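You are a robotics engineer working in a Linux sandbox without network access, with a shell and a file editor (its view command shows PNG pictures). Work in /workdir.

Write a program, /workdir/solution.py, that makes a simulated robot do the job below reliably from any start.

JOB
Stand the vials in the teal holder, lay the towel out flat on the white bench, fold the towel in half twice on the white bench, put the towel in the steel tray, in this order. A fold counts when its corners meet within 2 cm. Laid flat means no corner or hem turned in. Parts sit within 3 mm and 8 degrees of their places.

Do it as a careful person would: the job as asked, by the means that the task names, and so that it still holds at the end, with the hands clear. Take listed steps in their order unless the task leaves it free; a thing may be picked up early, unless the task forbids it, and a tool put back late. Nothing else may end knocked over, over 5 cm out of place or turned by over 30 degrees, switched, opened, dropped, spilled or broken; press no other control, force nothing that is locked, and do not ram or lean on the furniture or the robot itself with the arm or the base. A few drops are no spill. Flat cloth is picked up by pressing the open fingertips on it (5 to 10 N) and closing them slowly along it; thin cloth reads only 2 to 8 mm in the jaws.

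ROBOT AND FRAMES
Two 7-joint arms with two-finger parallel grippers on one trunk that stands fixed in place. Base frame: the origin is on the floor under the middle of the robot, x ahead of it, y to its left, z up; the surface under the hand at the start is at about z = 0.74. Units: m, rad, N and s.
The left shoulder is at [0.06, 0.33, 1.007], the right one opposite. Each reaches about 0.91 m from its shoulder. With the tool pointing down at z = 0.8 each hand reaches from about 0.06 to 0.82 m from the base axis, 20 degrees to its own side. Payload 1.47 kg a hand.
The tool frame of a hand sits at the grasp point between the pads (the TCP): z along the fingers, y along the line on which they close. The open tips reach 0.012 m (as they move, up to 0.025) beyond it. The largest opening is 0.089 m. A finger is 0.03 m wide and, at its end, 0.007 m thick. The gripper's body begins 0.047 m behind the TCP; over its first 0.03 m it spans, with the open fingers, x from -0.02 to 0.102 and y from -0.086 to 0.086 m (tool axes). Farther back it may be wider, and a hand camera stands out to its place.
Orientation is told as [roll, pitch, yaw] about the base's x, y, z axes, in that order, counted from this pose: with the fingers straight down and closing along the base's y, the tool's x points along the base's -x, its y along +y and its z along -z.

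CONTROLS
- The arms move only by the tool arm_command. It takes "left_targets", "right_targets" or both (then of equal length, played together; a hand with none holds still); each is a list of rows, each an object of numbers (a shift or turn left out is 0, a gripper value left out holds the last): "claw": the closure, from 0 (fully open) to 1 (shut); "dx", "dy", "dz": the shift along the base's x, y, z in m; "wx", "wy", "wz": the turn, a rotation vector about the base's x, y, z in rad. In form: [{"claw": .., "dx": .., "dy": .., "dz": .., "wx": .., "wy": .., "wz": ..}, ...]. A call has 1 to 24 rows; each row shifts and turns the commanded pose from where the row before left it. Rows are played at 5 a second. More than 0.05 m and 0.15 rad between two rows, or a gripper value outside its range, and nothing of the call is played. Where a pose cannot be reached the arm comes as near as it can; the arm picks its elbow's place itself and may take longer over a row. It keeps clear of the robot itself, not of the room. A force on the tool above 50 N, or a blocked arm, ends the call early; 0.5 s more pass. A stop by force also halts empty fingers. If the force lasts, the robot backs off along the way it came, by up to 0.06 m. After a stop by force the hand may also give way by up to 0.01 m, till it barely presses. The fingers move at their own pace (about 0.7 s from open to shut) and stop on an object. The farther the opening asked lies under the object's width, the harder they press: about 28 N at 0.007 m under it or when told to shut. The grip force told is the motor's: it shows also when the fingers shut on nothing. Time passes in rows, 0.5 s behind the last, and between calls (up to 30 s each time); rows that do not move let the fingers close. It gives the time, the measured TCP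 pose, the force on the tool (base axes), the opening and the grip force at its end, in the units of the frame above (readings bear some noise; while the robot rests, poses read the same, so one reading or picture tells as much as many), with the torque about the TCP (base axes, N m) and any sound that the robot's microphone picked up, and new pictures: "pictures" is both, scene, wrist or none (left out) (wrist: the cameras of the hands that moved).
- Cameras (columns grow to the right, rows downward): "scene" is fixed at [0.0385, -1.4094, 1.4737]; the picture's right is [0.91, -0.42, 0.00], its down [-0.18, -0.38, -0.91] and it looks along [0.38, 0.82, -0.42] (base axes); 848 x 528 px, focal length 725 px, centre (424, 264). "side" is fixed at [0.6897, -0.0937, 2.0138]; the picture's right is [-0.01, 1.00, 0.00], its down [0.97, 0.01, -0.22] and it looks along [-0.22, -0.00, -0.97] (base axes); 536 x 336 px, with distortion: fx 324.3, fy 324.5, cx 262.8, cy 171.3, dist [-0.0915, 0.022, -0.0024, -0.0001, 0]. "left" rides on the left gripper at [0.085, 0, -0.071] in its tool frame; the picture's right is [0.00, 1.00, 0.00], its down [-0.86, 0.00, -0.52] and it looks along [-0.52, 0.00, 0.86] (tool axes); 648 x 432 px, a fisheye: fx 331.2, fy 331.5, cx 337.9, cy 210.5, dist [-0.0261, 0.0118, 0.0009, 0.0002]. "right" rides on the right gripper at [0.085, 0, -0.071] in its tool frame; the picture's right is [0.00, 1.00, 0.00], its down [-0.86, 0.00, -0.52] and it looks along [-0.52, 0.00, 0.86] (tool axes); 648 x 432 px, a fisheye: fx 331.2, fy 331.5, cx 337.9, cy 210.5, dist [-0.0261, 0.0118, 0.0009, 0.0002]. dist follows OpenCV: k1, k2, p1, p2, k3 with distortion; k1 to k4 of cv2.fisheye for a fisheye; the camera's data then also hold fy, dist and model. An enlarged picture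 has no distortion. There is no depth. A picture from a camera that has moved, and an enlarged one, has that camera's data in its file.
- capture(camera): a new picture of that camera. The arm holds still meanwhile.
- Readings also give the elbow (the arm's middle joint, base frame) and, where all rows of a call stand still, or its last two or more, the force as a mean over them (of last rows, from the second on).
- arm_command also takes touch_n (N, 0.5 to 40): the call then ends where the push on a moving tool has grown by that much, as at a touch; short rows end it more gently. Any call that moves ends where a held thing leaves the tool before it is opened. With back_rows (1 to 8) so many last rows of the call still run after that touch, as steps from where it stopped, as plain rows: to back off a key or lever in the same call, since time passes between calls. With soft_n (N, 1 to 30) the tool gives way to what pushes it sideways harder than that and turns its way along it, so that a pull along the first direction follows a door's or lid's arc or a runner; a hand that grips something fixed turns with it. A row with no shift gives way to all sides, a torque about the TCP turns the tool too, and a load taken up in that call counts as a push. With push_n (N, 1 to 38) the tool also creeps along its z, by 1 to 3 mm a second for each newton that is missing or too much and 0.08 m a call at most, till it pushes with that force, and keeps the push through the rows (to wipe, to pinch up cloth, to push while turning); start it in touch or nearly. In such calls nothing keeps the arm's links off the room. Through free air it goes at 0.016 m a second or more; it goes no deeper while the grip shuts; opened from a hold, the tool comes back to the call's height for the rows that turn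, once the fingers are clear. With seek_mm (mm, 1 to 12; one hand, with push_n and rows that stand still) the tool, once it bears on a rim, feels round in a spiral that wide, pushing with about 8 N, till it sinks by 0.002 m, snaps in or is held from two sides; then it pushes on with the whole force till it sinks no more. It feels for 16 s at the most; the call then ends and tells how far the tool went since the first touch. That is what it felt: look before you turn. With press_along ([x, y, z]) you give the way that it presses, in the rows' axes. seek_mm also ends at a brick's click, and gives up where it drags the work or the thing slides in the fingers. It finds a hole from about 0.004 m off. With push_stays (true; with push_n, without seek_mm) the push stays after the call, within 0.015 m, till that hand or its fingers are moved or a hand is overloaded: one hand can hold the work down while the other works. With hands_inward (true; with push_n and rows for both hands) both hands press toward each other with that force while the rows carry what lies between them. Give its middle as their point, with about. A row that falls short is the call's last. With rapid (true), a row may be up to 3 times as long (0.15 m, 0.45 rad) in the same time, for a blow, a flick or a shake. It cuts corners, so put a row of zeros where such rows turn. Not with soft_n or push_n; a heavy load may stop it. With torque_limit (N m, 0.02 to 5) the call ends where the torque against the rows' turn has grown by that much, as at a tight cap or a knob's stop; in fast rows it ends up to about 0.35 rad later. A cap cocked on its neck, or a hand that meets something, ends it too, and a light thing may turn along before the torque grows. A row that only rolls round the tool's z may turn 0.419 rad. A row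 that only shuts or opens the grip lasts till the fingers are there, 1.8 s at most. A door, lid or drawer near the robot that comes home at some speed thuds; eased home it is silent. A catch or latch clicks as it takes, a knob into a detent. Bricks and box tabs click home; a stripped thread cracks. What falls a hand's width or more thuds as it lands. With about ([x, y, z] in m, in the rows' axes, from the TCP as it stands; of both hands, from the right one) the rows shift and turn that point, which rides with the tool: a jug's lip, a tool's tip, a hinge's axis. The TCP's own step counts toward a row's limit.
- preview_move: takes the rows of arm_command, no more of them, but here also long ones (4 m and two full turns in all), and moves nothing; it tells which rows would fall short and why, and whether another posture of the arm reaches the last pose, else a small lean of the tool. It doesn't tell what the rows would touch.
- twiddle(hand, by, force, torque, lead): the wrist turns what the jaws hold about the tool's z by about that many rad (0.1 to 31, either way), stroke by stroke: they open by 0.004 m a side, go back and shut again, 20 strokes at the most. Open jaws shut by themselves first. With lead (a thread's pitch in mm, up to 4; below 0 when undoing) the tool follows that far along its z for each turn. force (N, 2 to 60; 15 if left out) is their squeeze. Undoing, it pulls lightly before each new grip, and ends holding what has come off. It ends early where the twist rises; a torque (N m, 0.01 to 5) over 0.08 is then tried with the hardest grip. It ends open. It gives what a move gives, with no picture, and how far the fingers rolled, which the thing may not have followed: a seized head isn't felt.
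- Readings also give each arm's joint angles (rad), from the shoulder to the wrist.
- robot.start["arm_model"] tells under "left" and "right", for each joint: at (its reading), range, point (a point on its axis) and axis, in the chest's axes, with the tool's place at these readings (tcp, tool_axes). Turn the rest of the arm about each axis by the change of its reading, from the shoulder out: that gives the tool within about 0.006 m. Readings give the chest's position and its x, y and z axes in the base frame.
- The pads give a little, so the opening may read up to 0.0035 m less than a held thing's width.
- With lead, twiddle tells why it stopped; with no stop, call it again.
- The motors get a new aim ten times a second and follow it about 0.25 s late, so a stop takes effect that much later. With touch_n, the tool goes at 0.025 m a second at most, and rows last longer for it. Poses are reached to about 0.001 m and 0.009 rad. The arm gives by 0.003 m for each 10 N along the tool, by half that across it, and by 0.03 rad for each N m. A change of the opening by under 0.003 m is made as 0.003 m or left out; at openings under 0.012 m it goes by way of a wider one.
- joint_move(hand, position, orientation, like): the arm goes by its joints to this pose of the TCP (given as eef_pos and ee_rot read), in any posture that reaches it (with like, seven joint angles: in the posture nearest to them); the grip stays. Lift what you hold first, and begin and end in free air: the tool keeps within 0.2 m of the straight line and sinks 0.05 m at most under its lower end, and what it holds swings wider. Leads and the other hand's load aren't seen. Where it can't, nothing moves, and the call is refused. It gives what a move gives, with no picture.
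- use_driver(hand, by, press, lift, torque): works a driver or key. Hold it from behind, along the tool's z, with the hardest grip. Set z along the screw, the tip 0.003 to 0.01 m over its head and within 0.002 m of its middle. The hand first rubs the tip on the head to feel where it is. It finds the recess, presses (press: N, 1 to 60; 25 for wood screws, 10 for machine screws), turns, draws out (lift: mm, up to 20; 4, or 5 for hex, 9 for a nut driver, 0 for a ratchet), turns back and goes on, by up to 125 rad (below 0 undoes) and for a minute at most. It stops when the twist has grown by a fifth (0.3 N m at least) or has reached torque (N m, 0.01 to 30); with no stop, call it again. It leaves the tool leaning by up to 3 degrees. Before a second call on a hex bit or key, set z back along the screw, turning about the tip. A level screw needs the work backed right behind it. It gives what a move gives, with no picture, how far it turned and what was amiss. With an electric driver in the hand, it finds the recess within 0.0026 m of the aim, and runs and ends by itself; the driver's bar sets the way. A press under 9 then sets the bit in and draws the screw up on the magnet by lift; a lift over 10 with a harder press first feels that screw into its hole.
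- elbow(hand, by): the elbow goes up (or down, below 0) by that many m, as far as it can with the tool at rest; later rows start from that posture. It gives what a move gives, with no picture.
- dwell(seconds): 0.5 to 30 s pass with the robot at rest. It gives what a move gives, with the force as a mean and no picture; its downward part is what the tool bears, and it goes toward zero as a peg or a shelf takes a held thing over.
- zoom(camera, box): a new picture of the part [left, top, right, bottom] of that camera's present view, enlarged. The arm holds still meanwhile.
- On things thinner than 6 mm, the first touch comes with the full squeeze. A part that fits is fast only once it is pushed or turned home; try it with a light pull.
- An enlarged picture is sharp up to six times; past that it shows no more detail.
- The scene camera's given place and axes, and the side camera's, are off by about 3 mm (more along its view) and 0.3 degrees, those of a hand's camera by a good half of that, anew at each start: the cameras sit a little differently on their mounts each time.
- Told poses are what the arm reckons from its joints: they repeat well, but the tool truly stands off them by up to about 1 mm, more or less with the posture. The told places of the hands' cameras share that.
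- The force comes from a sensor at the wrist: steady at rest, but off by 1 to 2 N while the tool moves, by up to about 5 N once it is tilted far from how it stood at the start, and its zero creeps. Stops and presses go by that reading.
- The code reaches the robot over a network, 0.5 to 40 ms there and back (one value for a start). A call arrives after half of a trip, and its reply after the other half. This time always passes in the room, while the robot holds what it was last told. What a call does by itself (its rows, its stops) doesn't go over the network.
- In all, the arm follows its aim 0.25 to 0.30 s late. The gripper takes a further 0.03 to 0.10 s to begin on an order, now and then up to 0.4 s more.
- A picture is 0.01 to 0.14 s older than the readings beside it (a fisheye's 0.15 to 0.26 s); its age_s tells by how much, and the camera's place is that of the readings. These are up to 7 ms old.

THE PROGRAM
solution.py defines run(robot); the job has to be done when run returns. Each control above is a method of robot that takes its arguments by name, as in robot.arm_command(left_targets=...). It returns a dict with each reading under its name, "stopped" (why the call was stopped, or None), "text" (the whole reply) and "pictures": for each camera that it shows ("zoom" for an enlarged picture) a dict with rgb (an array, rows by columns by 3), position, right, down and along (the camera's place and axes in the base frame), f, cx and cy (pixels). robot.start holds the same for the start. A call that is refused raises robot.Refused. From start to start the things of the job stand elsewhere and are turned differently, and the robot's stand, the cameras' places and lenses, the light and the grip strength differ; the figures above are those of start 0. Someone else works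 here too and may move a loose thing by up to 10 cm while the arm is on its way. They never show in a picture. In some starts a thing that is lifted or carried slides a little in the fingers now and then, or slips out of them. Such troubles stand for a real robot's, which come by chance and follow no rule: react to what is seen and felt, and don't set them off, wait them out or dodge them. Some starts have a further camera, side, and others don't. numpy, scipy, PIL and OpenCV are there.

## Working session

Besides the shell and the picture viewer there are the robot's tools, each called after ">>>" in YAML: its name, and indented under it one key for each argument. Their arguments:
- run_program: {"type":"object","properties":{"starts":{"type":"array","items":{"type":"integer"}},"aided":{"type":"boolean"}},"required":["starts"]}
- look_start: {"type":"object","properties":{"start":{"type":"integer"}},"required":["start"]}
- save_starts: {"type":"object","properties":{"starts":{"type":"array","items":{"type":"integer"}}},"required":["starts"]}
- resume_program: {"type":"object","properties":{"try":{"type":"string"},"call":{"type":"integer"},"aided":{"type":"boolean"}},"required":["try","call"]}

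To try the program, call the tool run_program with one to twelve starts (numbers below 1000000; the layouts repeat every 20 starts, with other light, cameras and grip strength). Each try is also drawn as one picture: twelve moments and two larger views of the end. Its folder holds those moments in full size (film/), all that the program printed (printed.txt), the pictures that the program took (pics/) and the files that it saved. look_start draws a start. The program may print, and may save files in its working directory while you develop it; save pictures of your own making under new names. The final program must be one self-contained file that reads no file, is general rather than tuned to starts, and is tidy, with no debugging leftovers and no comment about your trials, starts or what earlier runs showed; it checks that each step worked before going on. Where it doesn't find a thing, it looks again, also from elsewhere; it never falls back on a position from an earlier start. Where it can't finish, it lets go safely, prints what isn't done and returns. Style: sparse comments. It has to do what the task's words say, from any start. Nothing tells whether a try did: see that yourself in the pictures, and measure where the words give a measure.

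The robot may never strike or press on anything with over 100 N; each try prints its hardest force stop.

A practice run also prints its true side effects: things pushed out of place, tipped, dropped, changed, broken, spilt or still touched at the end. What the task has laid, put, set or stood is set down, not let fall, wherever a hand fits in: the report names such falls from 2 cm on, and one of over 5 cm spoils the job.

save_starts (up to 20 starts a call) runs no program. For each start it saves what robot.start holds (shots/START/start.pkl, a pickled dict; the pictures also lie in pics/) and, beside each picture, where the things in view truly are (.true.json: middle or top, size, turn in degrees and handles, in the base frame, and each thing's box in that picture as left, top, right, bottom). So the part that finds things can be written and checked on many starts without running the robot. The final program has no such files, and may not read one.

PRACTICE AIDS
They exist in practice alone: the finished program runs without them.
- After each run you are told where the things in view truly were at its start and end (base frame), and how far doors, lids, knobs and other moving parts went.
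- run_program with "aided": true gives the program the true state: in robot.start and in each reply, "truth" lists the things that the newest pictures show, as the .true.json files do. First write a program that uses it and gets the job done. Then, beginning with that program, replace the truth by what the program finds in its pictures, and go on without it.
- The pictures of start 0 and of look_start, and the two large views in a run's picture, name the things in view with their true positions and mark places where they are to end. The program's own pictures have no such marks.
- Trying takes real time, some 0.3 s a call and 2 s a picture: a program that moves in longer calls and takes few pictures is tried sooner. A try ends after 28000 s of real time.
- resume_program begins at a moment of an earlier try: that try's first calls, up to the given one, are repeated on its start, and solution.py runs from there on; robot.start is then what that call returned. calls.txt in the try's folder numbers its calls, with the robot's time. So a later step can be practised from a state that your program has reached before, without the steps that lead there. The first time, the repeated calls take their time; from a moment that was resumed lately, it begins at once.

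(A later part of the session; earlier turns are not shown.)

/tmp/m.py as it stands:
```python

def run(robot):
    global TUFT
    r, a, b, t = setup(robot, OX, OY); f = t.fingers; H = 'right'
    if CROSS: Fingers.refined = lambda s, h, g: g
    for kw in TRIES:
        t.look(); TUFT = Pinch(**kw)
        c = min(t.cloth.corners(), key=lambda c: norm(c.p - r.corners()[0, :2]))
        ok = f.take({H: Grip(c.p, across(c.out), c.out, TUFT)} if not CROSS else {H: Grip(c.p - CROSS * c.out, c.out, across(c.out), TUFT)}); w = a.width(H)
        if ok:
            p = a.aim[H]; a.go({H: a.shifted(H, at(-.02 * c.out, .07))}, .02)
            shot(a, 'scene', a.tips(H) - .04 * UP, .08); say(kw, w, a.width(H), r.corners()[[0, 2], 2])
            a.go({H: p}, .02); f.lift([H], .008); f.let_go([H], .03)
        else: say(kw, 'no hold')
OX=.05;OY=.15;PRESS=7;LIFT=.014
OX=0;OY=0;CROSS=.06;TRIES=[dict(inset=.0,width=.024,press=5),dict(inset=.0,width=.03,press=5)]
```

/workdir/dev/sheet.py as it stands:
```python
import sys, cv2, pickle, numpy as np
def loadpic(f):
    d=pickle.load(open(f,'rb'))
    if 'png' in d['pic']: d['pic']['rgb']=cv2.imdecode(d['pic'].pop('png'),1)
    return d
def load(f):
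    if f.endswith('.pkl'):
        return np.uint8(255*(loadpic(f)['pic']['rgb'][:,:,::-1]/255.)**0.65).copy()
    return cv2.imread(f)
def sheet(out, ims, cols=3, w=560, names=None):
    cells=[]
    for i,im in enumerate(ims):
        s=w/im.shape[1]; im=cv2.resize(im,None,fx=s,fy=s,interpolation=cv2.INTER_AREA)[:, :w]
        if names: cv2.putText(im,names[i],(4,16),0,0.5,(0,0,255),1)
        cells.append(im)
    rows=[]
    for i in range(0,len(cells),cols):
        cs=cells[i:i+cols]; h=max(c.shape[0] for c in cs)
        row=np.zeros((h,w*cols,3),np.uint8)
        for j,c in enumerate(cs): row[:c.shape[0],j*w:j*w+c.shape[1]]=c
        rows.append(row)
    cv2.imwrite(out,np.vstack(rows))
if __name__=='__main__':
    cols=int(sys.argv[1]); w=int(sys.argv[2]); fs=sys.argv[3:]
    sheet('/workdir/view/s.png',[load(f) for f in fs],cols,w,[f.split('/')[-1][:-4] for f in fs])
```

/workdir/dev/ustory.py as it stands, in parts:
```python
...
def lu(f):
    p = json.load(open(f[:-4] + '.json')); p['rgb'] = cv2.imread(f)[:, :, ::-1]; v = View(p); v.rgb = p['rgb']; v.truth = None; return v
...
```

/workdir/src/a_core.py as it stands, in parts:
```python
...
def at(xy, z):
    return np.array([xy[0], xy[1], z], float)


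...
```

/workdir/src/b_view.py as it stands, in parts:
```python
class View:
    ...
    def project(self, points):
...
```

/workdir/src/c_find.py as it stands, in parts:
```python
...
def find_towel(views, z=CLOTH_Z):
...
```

View /workdir/view/s.png

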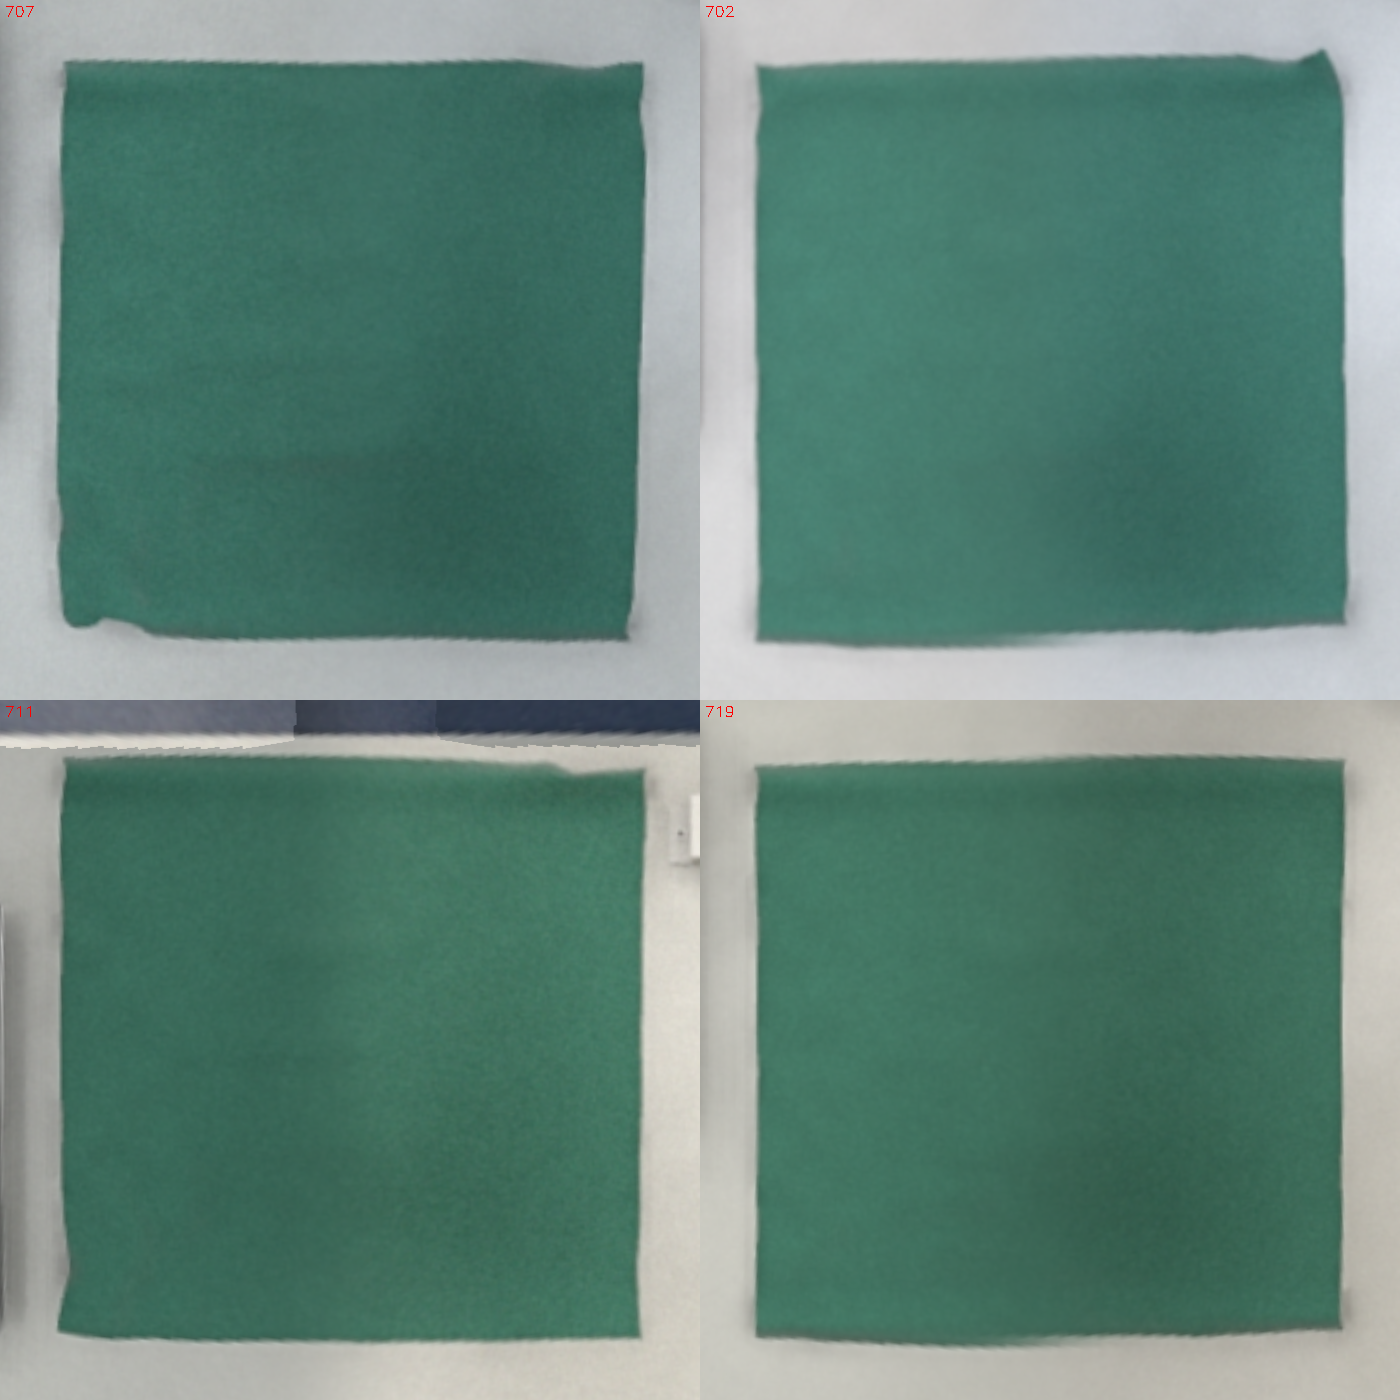

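```bash
cd /workdir; cat src/b_view.py; sed -n '1,/^class Cloth/p' src/c_find.py; cat dev/lib.py; ls runs/108_start707/pics | grep png | tail -22 | tr '\n' ' '
```

```text
class View:
    """A picture with its camera model and its pixels sorted by colour."""

    def __init__(self, picture):
        self.origin = np.array(picture["position"], float)
        self.axes = np.array([picture[k] for k in ("right", "down", "along")], float)
        self.focal = np.array([picture["f"], picture.get("fy", picture["f"])], float)
        self.centre = np.array([picture["cx"], picture["cy"]]) - 0.5
        self.model = picture.get("model")
        self.dist = np.array(picture.get("dist", np.zeros(5)), float)

        rgb = cv2.GaussianBlur(np.asarray(picture["rgb"], np.float32), (0, 0), 0.7)
        pixels = rgb[::4, ::4].reshape(-1, 3)
        grey = pixels[(pixels.min(1) > 0.72 * pixels.max(1)) & (pixels.min(1) > 60)]
        white = np.median(grey[grey.sum(1) >= np.median(grey.sum(1))], 0) if len(grey) > 50 else 190.0
        rgb /= white
        r, g, b = np.log(rgb + 0.06).transpose(2, 0, 1)
        hue = np.degrees(np.arctan2(b - g, g - r))
        chroma = np.hypot(b - g, g - r)
        self.level = rgb.mean(2)
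        self.violet = np.maximum(np.minimum(r, b) - g, 0.0)
        self.green = (chroma > 0.15) & (hue > -42) & (hue < -3) & (rgb[..., 1] > 0.05)
        self.teal = (chroma > 0.2) & (hue > 1) & (hue < 30)
        self.purple = (chroma > 0.27) & (hue > 95) & (hue < 135)
        self.grey = chroma < 0.15
        black = cv2.medianBlur(np.uint8(self.grey & (self.level < 0.3)), 5) > 0
        self.clear = ~grown(shrunk(black, 4), 8)
        self.clear[int(0.92 * len(rgb)):] = False

    def project(self, points):
        c = (np.asarray(points, float) - self.origin) @ self.axes.T
        xy = c[..., :2] / np.maximum(c[..., 2:], 1e-4)
        r2 = (xy ** 2).sum(-1, keepdims=True)
        k = self.dist
        if self.model == "fisheye":
            r = np.sqrt(r2) + 1e-9
            t = np.arctan(r)
            xy = xy * t * np.polyval([k[3], k[2], k[1], k[0], 1.0], t * t) / r
        elif self.model:
            r2 = np.minimum(r2, 2.0)
            shear = 2 * (xy @ [k[3], k[2]])[..., None]
            xy = xy * (np.polyval([k[4], k[1], k[0], 1.0], r2) + shear) + r2 * [k[3], k[2]]
        return xy * self.focal + self.centre

    def rays(self, pixels):
        xy = ((np.asarray(pixels, float) - self.centre) / self.focal).reshape(-1, 1, 2)
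        if self.model == "fisheye":
            xy = cv2.fisheye.undistortPoints(xy, np.eye(3), self.dist)
        elif self.model:
            xy = cv2.undistortPoints(xy, np.eye(3), self.dist)
        rays = np.c_[xy[:, 0], np.ones(len(xy))] @ self.axes
        rays /= np.linalg.norm(rays, axis=1, keepdims=True)
        return rays.reshape(np.shape(pixels)[:-1] + (3,))

    def on_plane(self, pixels, z):
        rays = self.rays(pixels)
        return self.origin[:2] + rays[..., :2] * (z - self.origin[2]) / np.minimum(rays[..., 2:], -1e-3)

    def sample(self, image, xy, z, outside=0.0):
        """An image's values at a grid of level points."""
        points = np.concatenate([xy, np.full(xy.shape[:-1] + (1,), z)], -1)
        pixels = np.clip(self.project(points), -9, 9999).astype(np.float32)
        return cv2.remap(image.astype(np.float32), pixels, None, cv2.INTER_LINEAR, borderValue=outside)

    def outlines(self, mask, z):
        """The outlines of a mask's patches, cast on a level plane, the largest first."""
        contours = cv2.findContours(mask.astype(np.uint8), cv2.RETR_EXTERNAL, cv2.CHAIN_APPROX_NONE)[0]
        cast = [self.on_plane(c[:, 0], z) for c in contours if len(c) > 5]
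        return sorted((o for o in cast if in_work_area(o.mean(0))), key=area, reverse=True)


def grown(mask, cells):
    return cv2.dilate(np.uint8(mask), np.ones((2 * cells + 1,) * 2, np.uint8)) > 0


def shrunk(mask, cells):
    return ~grown(~mask, cells)


def in_work_area(xy):
    return 0.12 < xy[0] < 0.95 and abs(xy[1]) < 0.75


def area(outline):
    return cv2.contourArea(np.float32(outline))


def grid(centre, axis, half, cell):
    """Level points round a centre; the first index runs along the axis, the second across it."""
    u, v = (np.arange(-round(h / cell), round(h / cell) + 1) * cell for h in half)
    return centre + u[:, None, None] * axis + v[None, :, None] * across(axis)


def box_round(points):
    centre, size, angle = cv2.minAreaRect(np.float32(points))
    axis, half = along(np.radians(angle)), np.array(size) / 2
    return Box(np.array(centre), axis, half) if half[0] > half[1] else Box(np.array(centre), across(axis), half[::-1])


def nearest(points, target, within=np.inf):
    best = min(points, key=lambda p: norm(p - target), default=None)
    return best if best is not None and norm(best - target) < within else None


def steepest(views, xy):
    return min(views, key=lambda view: norm(view.origin[:2] - xy) / (view.origin[2] - BENCH_Z))


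def find_caps(view, top_z=CAP_TOP_Z):
    """The axes of the vials, if they are upright. A cap's far edge belongs to its top, its near edge to its side."""
    caps = []
    for outline in view.outlines(view.purple, top_z):
        away = unit(outline.mean(0) - view.origin[:2])
        u, v = outline @ away, outline @ across(away)
        radius = np.ptp(v) / 2
        if 0.6 * CAP_RADIUS < radius < 1.8 * CAP_RADIUS and np.ptp(u) > 1.2 * CAP_RADIUS:
            caps.append((u.max() - radius) * away + (v.min() + radius) * across(away))
    return caps


def find_fallen(views, near):
    """A cap that two views show at the bench's height, and the way from it to the vial's foot."""
    def tint(way):
        body = grid(cap + 0.035 * way, way, (0.018, 0.005), 0.001)
        return sum(view.sample(np.minimum(view.violet, 0.08), body, LYING_Z).mean() for view in views)

    cells = grid(near, AHEAD, (0.09, 0.09), 0.001)
    core = cells[shrunk(np.minimum(*(view.sample(view.purple, cells, LYING_Z) for view in views)) > 0.5, 3)]
    if len(core) < 25:
        return None
    cap = np.median(core, 0)
    return cap, max(map(along, np.arange(0.0, 2 * np.pi, 0.04)), key=tint)


def find_holder(view):
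    for outline in view.outlines(view.teal, HOLDER_TOP_Z):
        cells = grid(box_round(outline).centre, along(0.0), (0.1, 0.1), 0.001)
        solid = np.minimum(view.sample(view.teal, cells, HOLDER_TOP_Z), view.sample(view.teal, cells, BENCH_Z + 0.008)) > 0.5
        if solid.sum() > 2000:
            box = box_round(cells[solid])
            if (abs(box.half - HOLDER_HALF) < 0.009).all():
                return box._replace(half=HOLDER_HALF)
    return None


def find_holes(view, near, half=0.09, cell=0.0005):
    """The holder's empty holes: rings that are darker inside than outside all the way round."""
    cells = grid(near, along(0.0), (half, half), cell)
    shade = np.log(view.sample(view.level, cells, HOLDER_TOP_Z) + 0.03)
    teal = view.sample(view.teal, cells, HOLDER_TOP_Z)
    offsets = grid(np.zeros(2), along(0.0), (0.012, 0.012), cell)
    radius = np.linalg.norm(offsets, axis=2)

    def ring(image, inner, outer):
        kernel = np.float32((radius >= inner) & (radius < outer))
        return cv2.filter2D(image, -1, kernel / kernel.sum())

    shade = np.maximum(shade, ring(shade, 0.008, 0.011) - 0.3)
    score = ring(shade, HOLE_RADIUS, HOLE_RADIUS + 0.002) - ring(shade, HOLE_RADIUS - 0.002, HOLE_RADIUS)
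    score[(ring(teal, 0.008, 0.011) < 0.85) | (ring(teal, 0.0, HOLE_RADIUS) < 0.3)] = 0
    peaks = (score > 0.1) & (score == cv2.dilate(score, np.ones((41, 41), np.uint8)))
    return list(cells[peaks])


def find_tray(view, holder, known):
    """The tray hangs on one of the holder's long sides: the one where three rims show."""
    def rims(tray):
        contrast = []
        for out in (tray.axis, across(tray.axis), -across(tray.axis)):
            strip = grid(tray.centre + TRAY_HALF * out, out, (0.02, 0.09), 0.001)
            contrast.append(np.median(np.ptp(view.sample(view.level, strip, TRAY_RIM_Z - 0.01), axis=0)))
        floor = grid(tray.centre, tray.axis, (0.09, 0.09), 0.01)
        return np.minimum(contrast, 0.2).sum() * view.sample(view.grey, floor, TRAY_FLOOR_Z).mean()

    sides = across(holder.axis), -across(holder.axis)
    trays = [Box(holder.centre + HOLDER_TO_TRAY * side, side, np.full(2, TRAY_HALF)) for side in sides]
    return max(trays, key=(lambda tray: tray.axis @ known.axis) if known else rims)


CELL = 0.002
PLAN = grid(np.array([0.56, 0.0]), along(0.0), (0.44, 0.72), CELL)
Corner = namedtuple("Corner", "p out angle")
Strip = namedtuple("Strip", "near far spare")


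def on_plan(image, xy):
    index = np.clip(np.rint((xy - PLAN[0, 0]) / CELL).astype(int), 0, np.array(image.shape) - 1)
    return image[index[..., 0], index[..., 1]]


def mosaic(views, masks, z):
    """Masks of several views on one plan of the bench, and which part of the plan was seen."""
    total = weight = 0.0
    for view, mask in zip(views, masks):
        cast = view.sample(np.dstack([mask & view.clear, view.clear]), PLAN, z)
        nearness = (((PLAN - view.origin[:2]) ** 2).sum(2) + 0.05) ** -3
        total, weight = total + nearness * cast[..., 0], weight + nearness * cast[..., 1]
    return total > 0.5 * weight, weight > 0


class Cloth:
import sys, glob, pickle
sys.path.insert(0, '/workdir/dev')
from sheet import loadpic, sheet
for _f in sorted(glob.glob('/workdir/src/*.py')):
    exec(compile(open(_f).read(), _f, 'exec'))
def lv(f):
    d = loadpic(f); v = View(d['pic']); v.rgb = d['pic']['rgb']; v.truth = d.get('truth'); return v
def maskim(v):
    im = v.rgb[:, :, ::-1].copy() // 2
    for m, c in ((v.grey, (160, 160, 160)), (~v.clear, (0, 0, 90)), (v.green, (0, 255, 0)), (v.teal, (255, 255, 0)), (v.purple, (255, 0, 255))):
        im[m] = c
    return im
088_right.png 091_left.png 092_right.png 113_left.png 114_right.png 116_left.png 117_right.png 135_left.png 136_right.png 139_left.png 140_right.png 158_left.png 172_left.png 174_left.png 184_left.png 185_right.png 187_right.png 199_left.png 215_left.png 220_left.png 225_left.png 226_right.png 
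```

```bash
cd /workdir; cat > /tmp/h.py <<'E'
import sys; sys.argv=['x']
exec(open('/workdir/dev/ustory.py').read())
ims=[];names=[]
for s in (707,711,700):
    fs=sorted(glob.glob('runs/108_start%d/pics/*.png'%s))[-4:]
    for f in fs: ims.append(np.uint8(255*(cv2.imread(f)/255.)**.7)); names.append(f[14:])
fs=sorted(glob.glob('runs/108_start707/pics/*.png')); fs=[f for f in fs if 134<int(os.path.basename(f)[:3])<160]
vs=[lu(fs[0]),lu(fs[1])]; c=find_towel(vs); q=c.quad[np.argmax(c.quad@[1,-1])]
for f in fs[:4]:
    v=lu(f); u=np.int32(v.project(at(q,.742))); im=cv2.copyMakeBorder(cv2.imread(f),400,400,400,400,0)[u[1]+400-27:u[1]+400+27,u[0]+400-40:u[0]+400+40]
    ims.append(cv2.resize(np.uint8(255*(im/255.)**.55),None,fx=6,fy=6,interpolation=cv2.INTER_CUBIC)); names.append(f[14:])
sheet('/workdir/view/s.png',ims,4,480,names)
E
python3 /tmp/h.py
```

```text
(no output)
```

View /workdir/view/s.png

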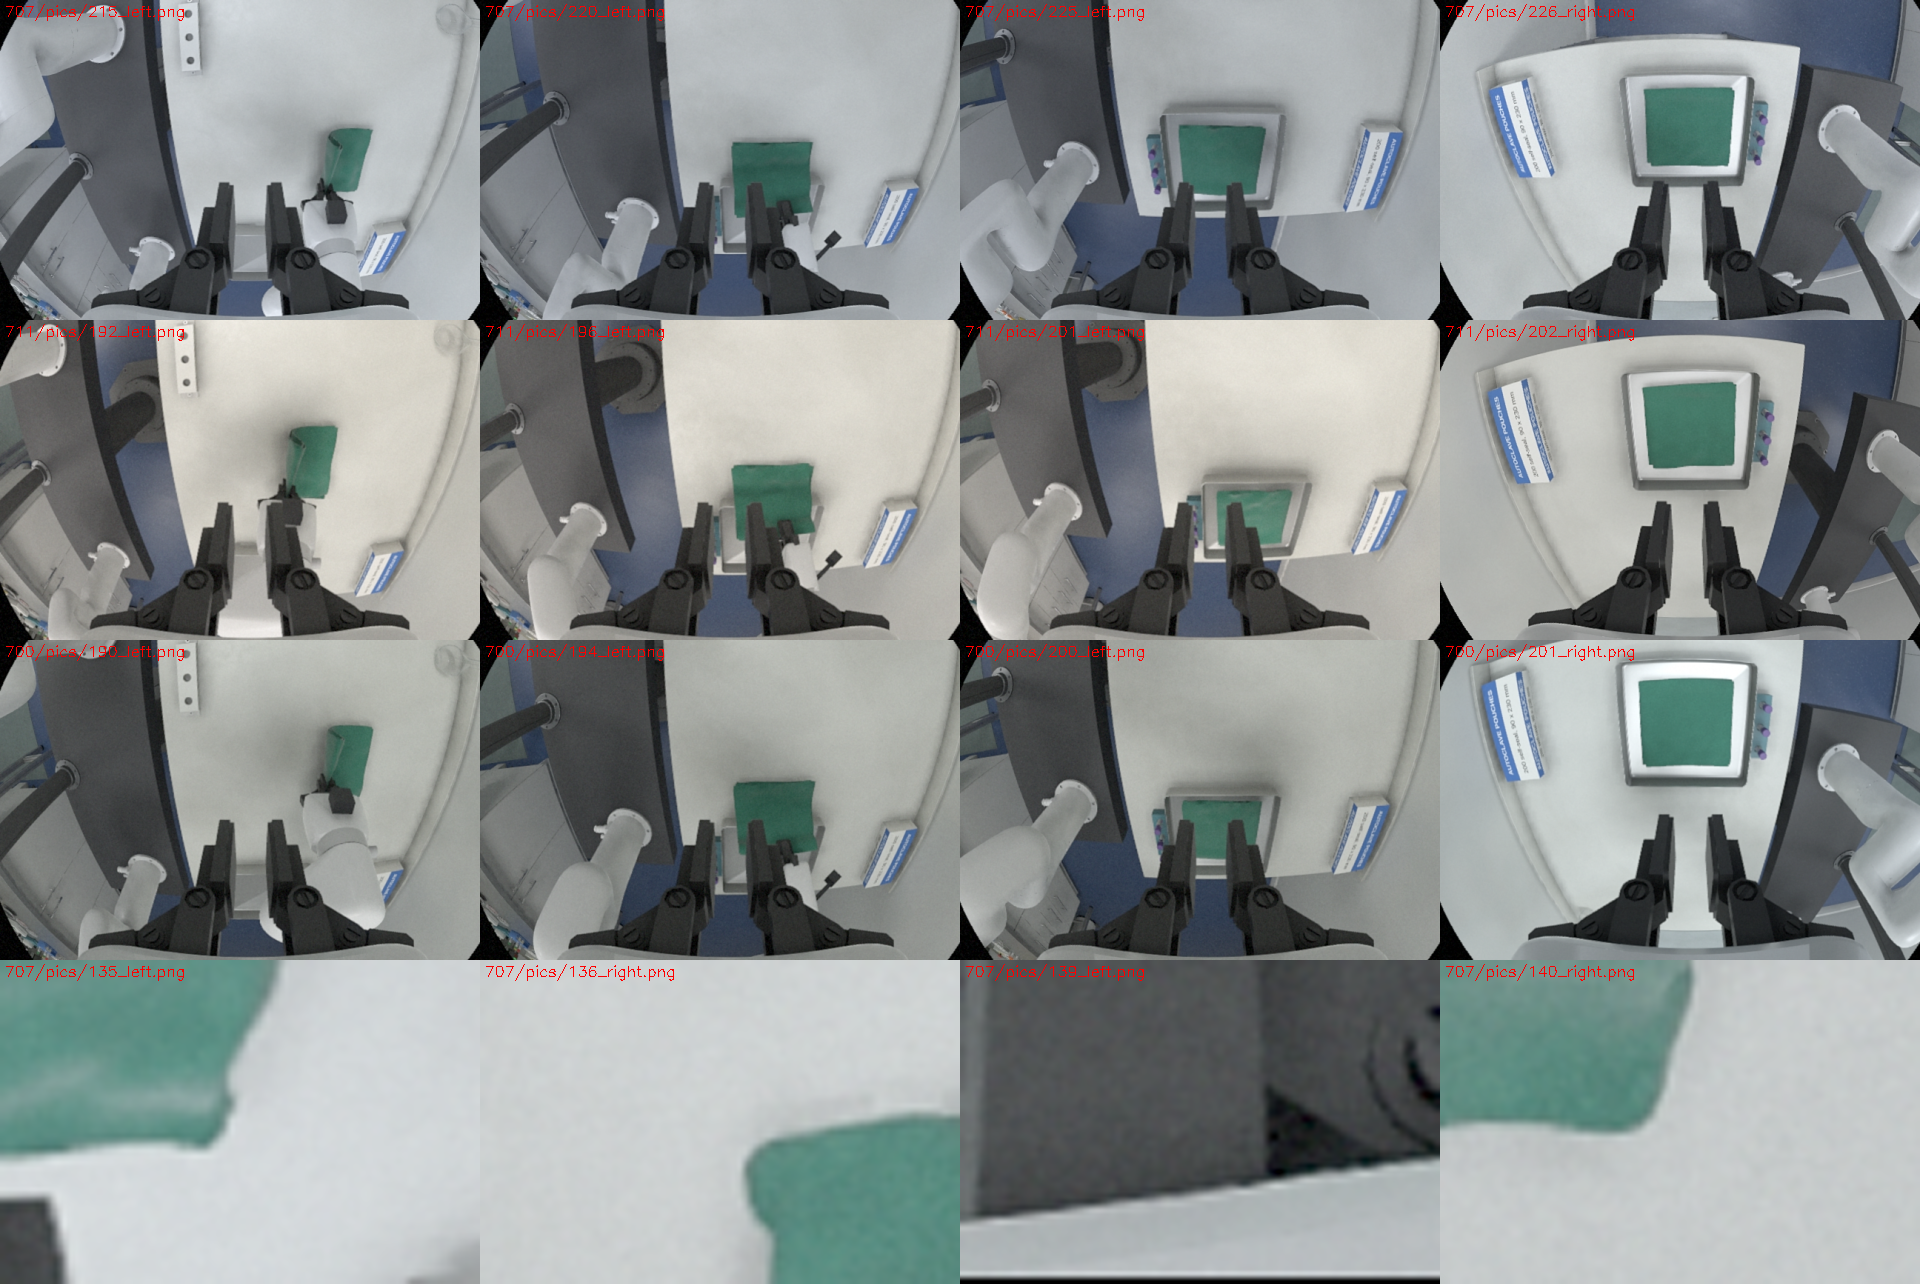

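```bash
cd /workdir; ls runs/108_start701/pics | grep png | tr '\n' ' '; echo; ls runs/108_start700/pics | grep png | tr '\n' ' '; echo; grep -n capture runs/108_start707/calls.txt | tr '\n' ';'; cat dev/x26.py; cat dev/xp.sh; cat /tmp/p.py; python3 dev/sheet.py 4 480 $(ls runs/108_start701/pics/*.png | sed -n '7,18p') $(ls runs/108_start704/pics/*.png | sed -n '6,21p')
```

```text
000_left.png 000_right.png 000_scene.png 000_side.png 005_left.png 006_right.png 012_right.png 018_right.png 026_right.png 032_right.png 040_right.png 046_right.png 053_left.png 054_right.png 060_left.png 061_right.png 065_left.png 066_right.png 092_left.png 093_right.png 097_left.png 098_right.png 120_left.png 121_right.png 124_left.png 125_right.png 143_left.png 157_left.png 159_left.png 169_left.png 170_right.png 172_right.png 183_left.png 199_left.png 204_left.png 209_left.png 210_right.png 
000_left.png 000_right.png 000_scene.png 000_side.png 002_left.png 003_right.png 008_right.png 015_right.png 023_right.png 029_right.png 037_right.png 043_right.png 050_left.png 051_right.png 058_left.png 059_right.png 063_left.png 064_right.png 083_left.png 084_right.png 088_left.png 089_right.png 109_left.png 110_right.png 113_left.png 114_right.png 133_left.png 147_left.png 150_left.png 160_left.png 161_right.png 163_right.png 174_left.png 190_left.png 194_left.png 200_left.png 201_right.png 
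4:4 6.7 s capture;5:5 6.8 s capture;9:9 15.9 s capture;14:14 24.1 s capture;22:22 37.1 s capture;27:27 45.6 s capture;33:33 56.6 s capture;38:38 65.0 s capture;44:44 75.0 s capture;45:45 75.1 s capture;49:49 83.5 s capture;50:50 83.6 s capture;53:53 89.6 s capture;54:54 89.7 s capture;69:69 124.4 s capture;70:70 124.4 s capture;73:73 129.5 s capture;74:74 129.6 s capture;91:91 161.6 s capture;92:92 161.6 s capture;94:94 164.8 s capture;95:95 164.8 s capture;110:110 193.8 s capture;111:111 193.8 s capture;114:114 200.3 s capture;115:115 200.4 s capture;130:130 238.1 s capture;142:142 263.1 s capture;144:144 265.9 s capture;153:153 282.4 s capture;154:154 282.4 s capture;156:156 285.4 s capture;167:167 301.2 s capture;181:181 334.2 s capture;185:185 342.9 s capture;190:190 354.9 s capture;191:191 354.9 s capture;
def run(robot):
    global PEEK, CYCLES, FOLD_SLACK
    r, a, b, t = setup(robot, OX, OY); CYCLES = 4; FOLD_SLACK = .02
    PEEK = ('scooped', 'raised', 'lying', 'hang', 'entry', 'lifted')
    if STRIP:
        t.strip = find_strip(a.look('left'), np.array(STRIP), AHEAD); say(t.fold_again(), t.stow())
    else:
        t.look(); t.doubled = True; PEEK = ('hang',); say(t.spread())
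#!/bin/bash
cd /workdir; echo "$1" > /tmp/q.py; cat ${X:-dev/x6.py} /tmp/p.py /tmp/q.py > /tmp/m.py; dev/build.sh /tmp/m.py | grep -v LOOKOUTS; true
OX=.05;OY=.15;PRESS=7;LIFT=.014
```

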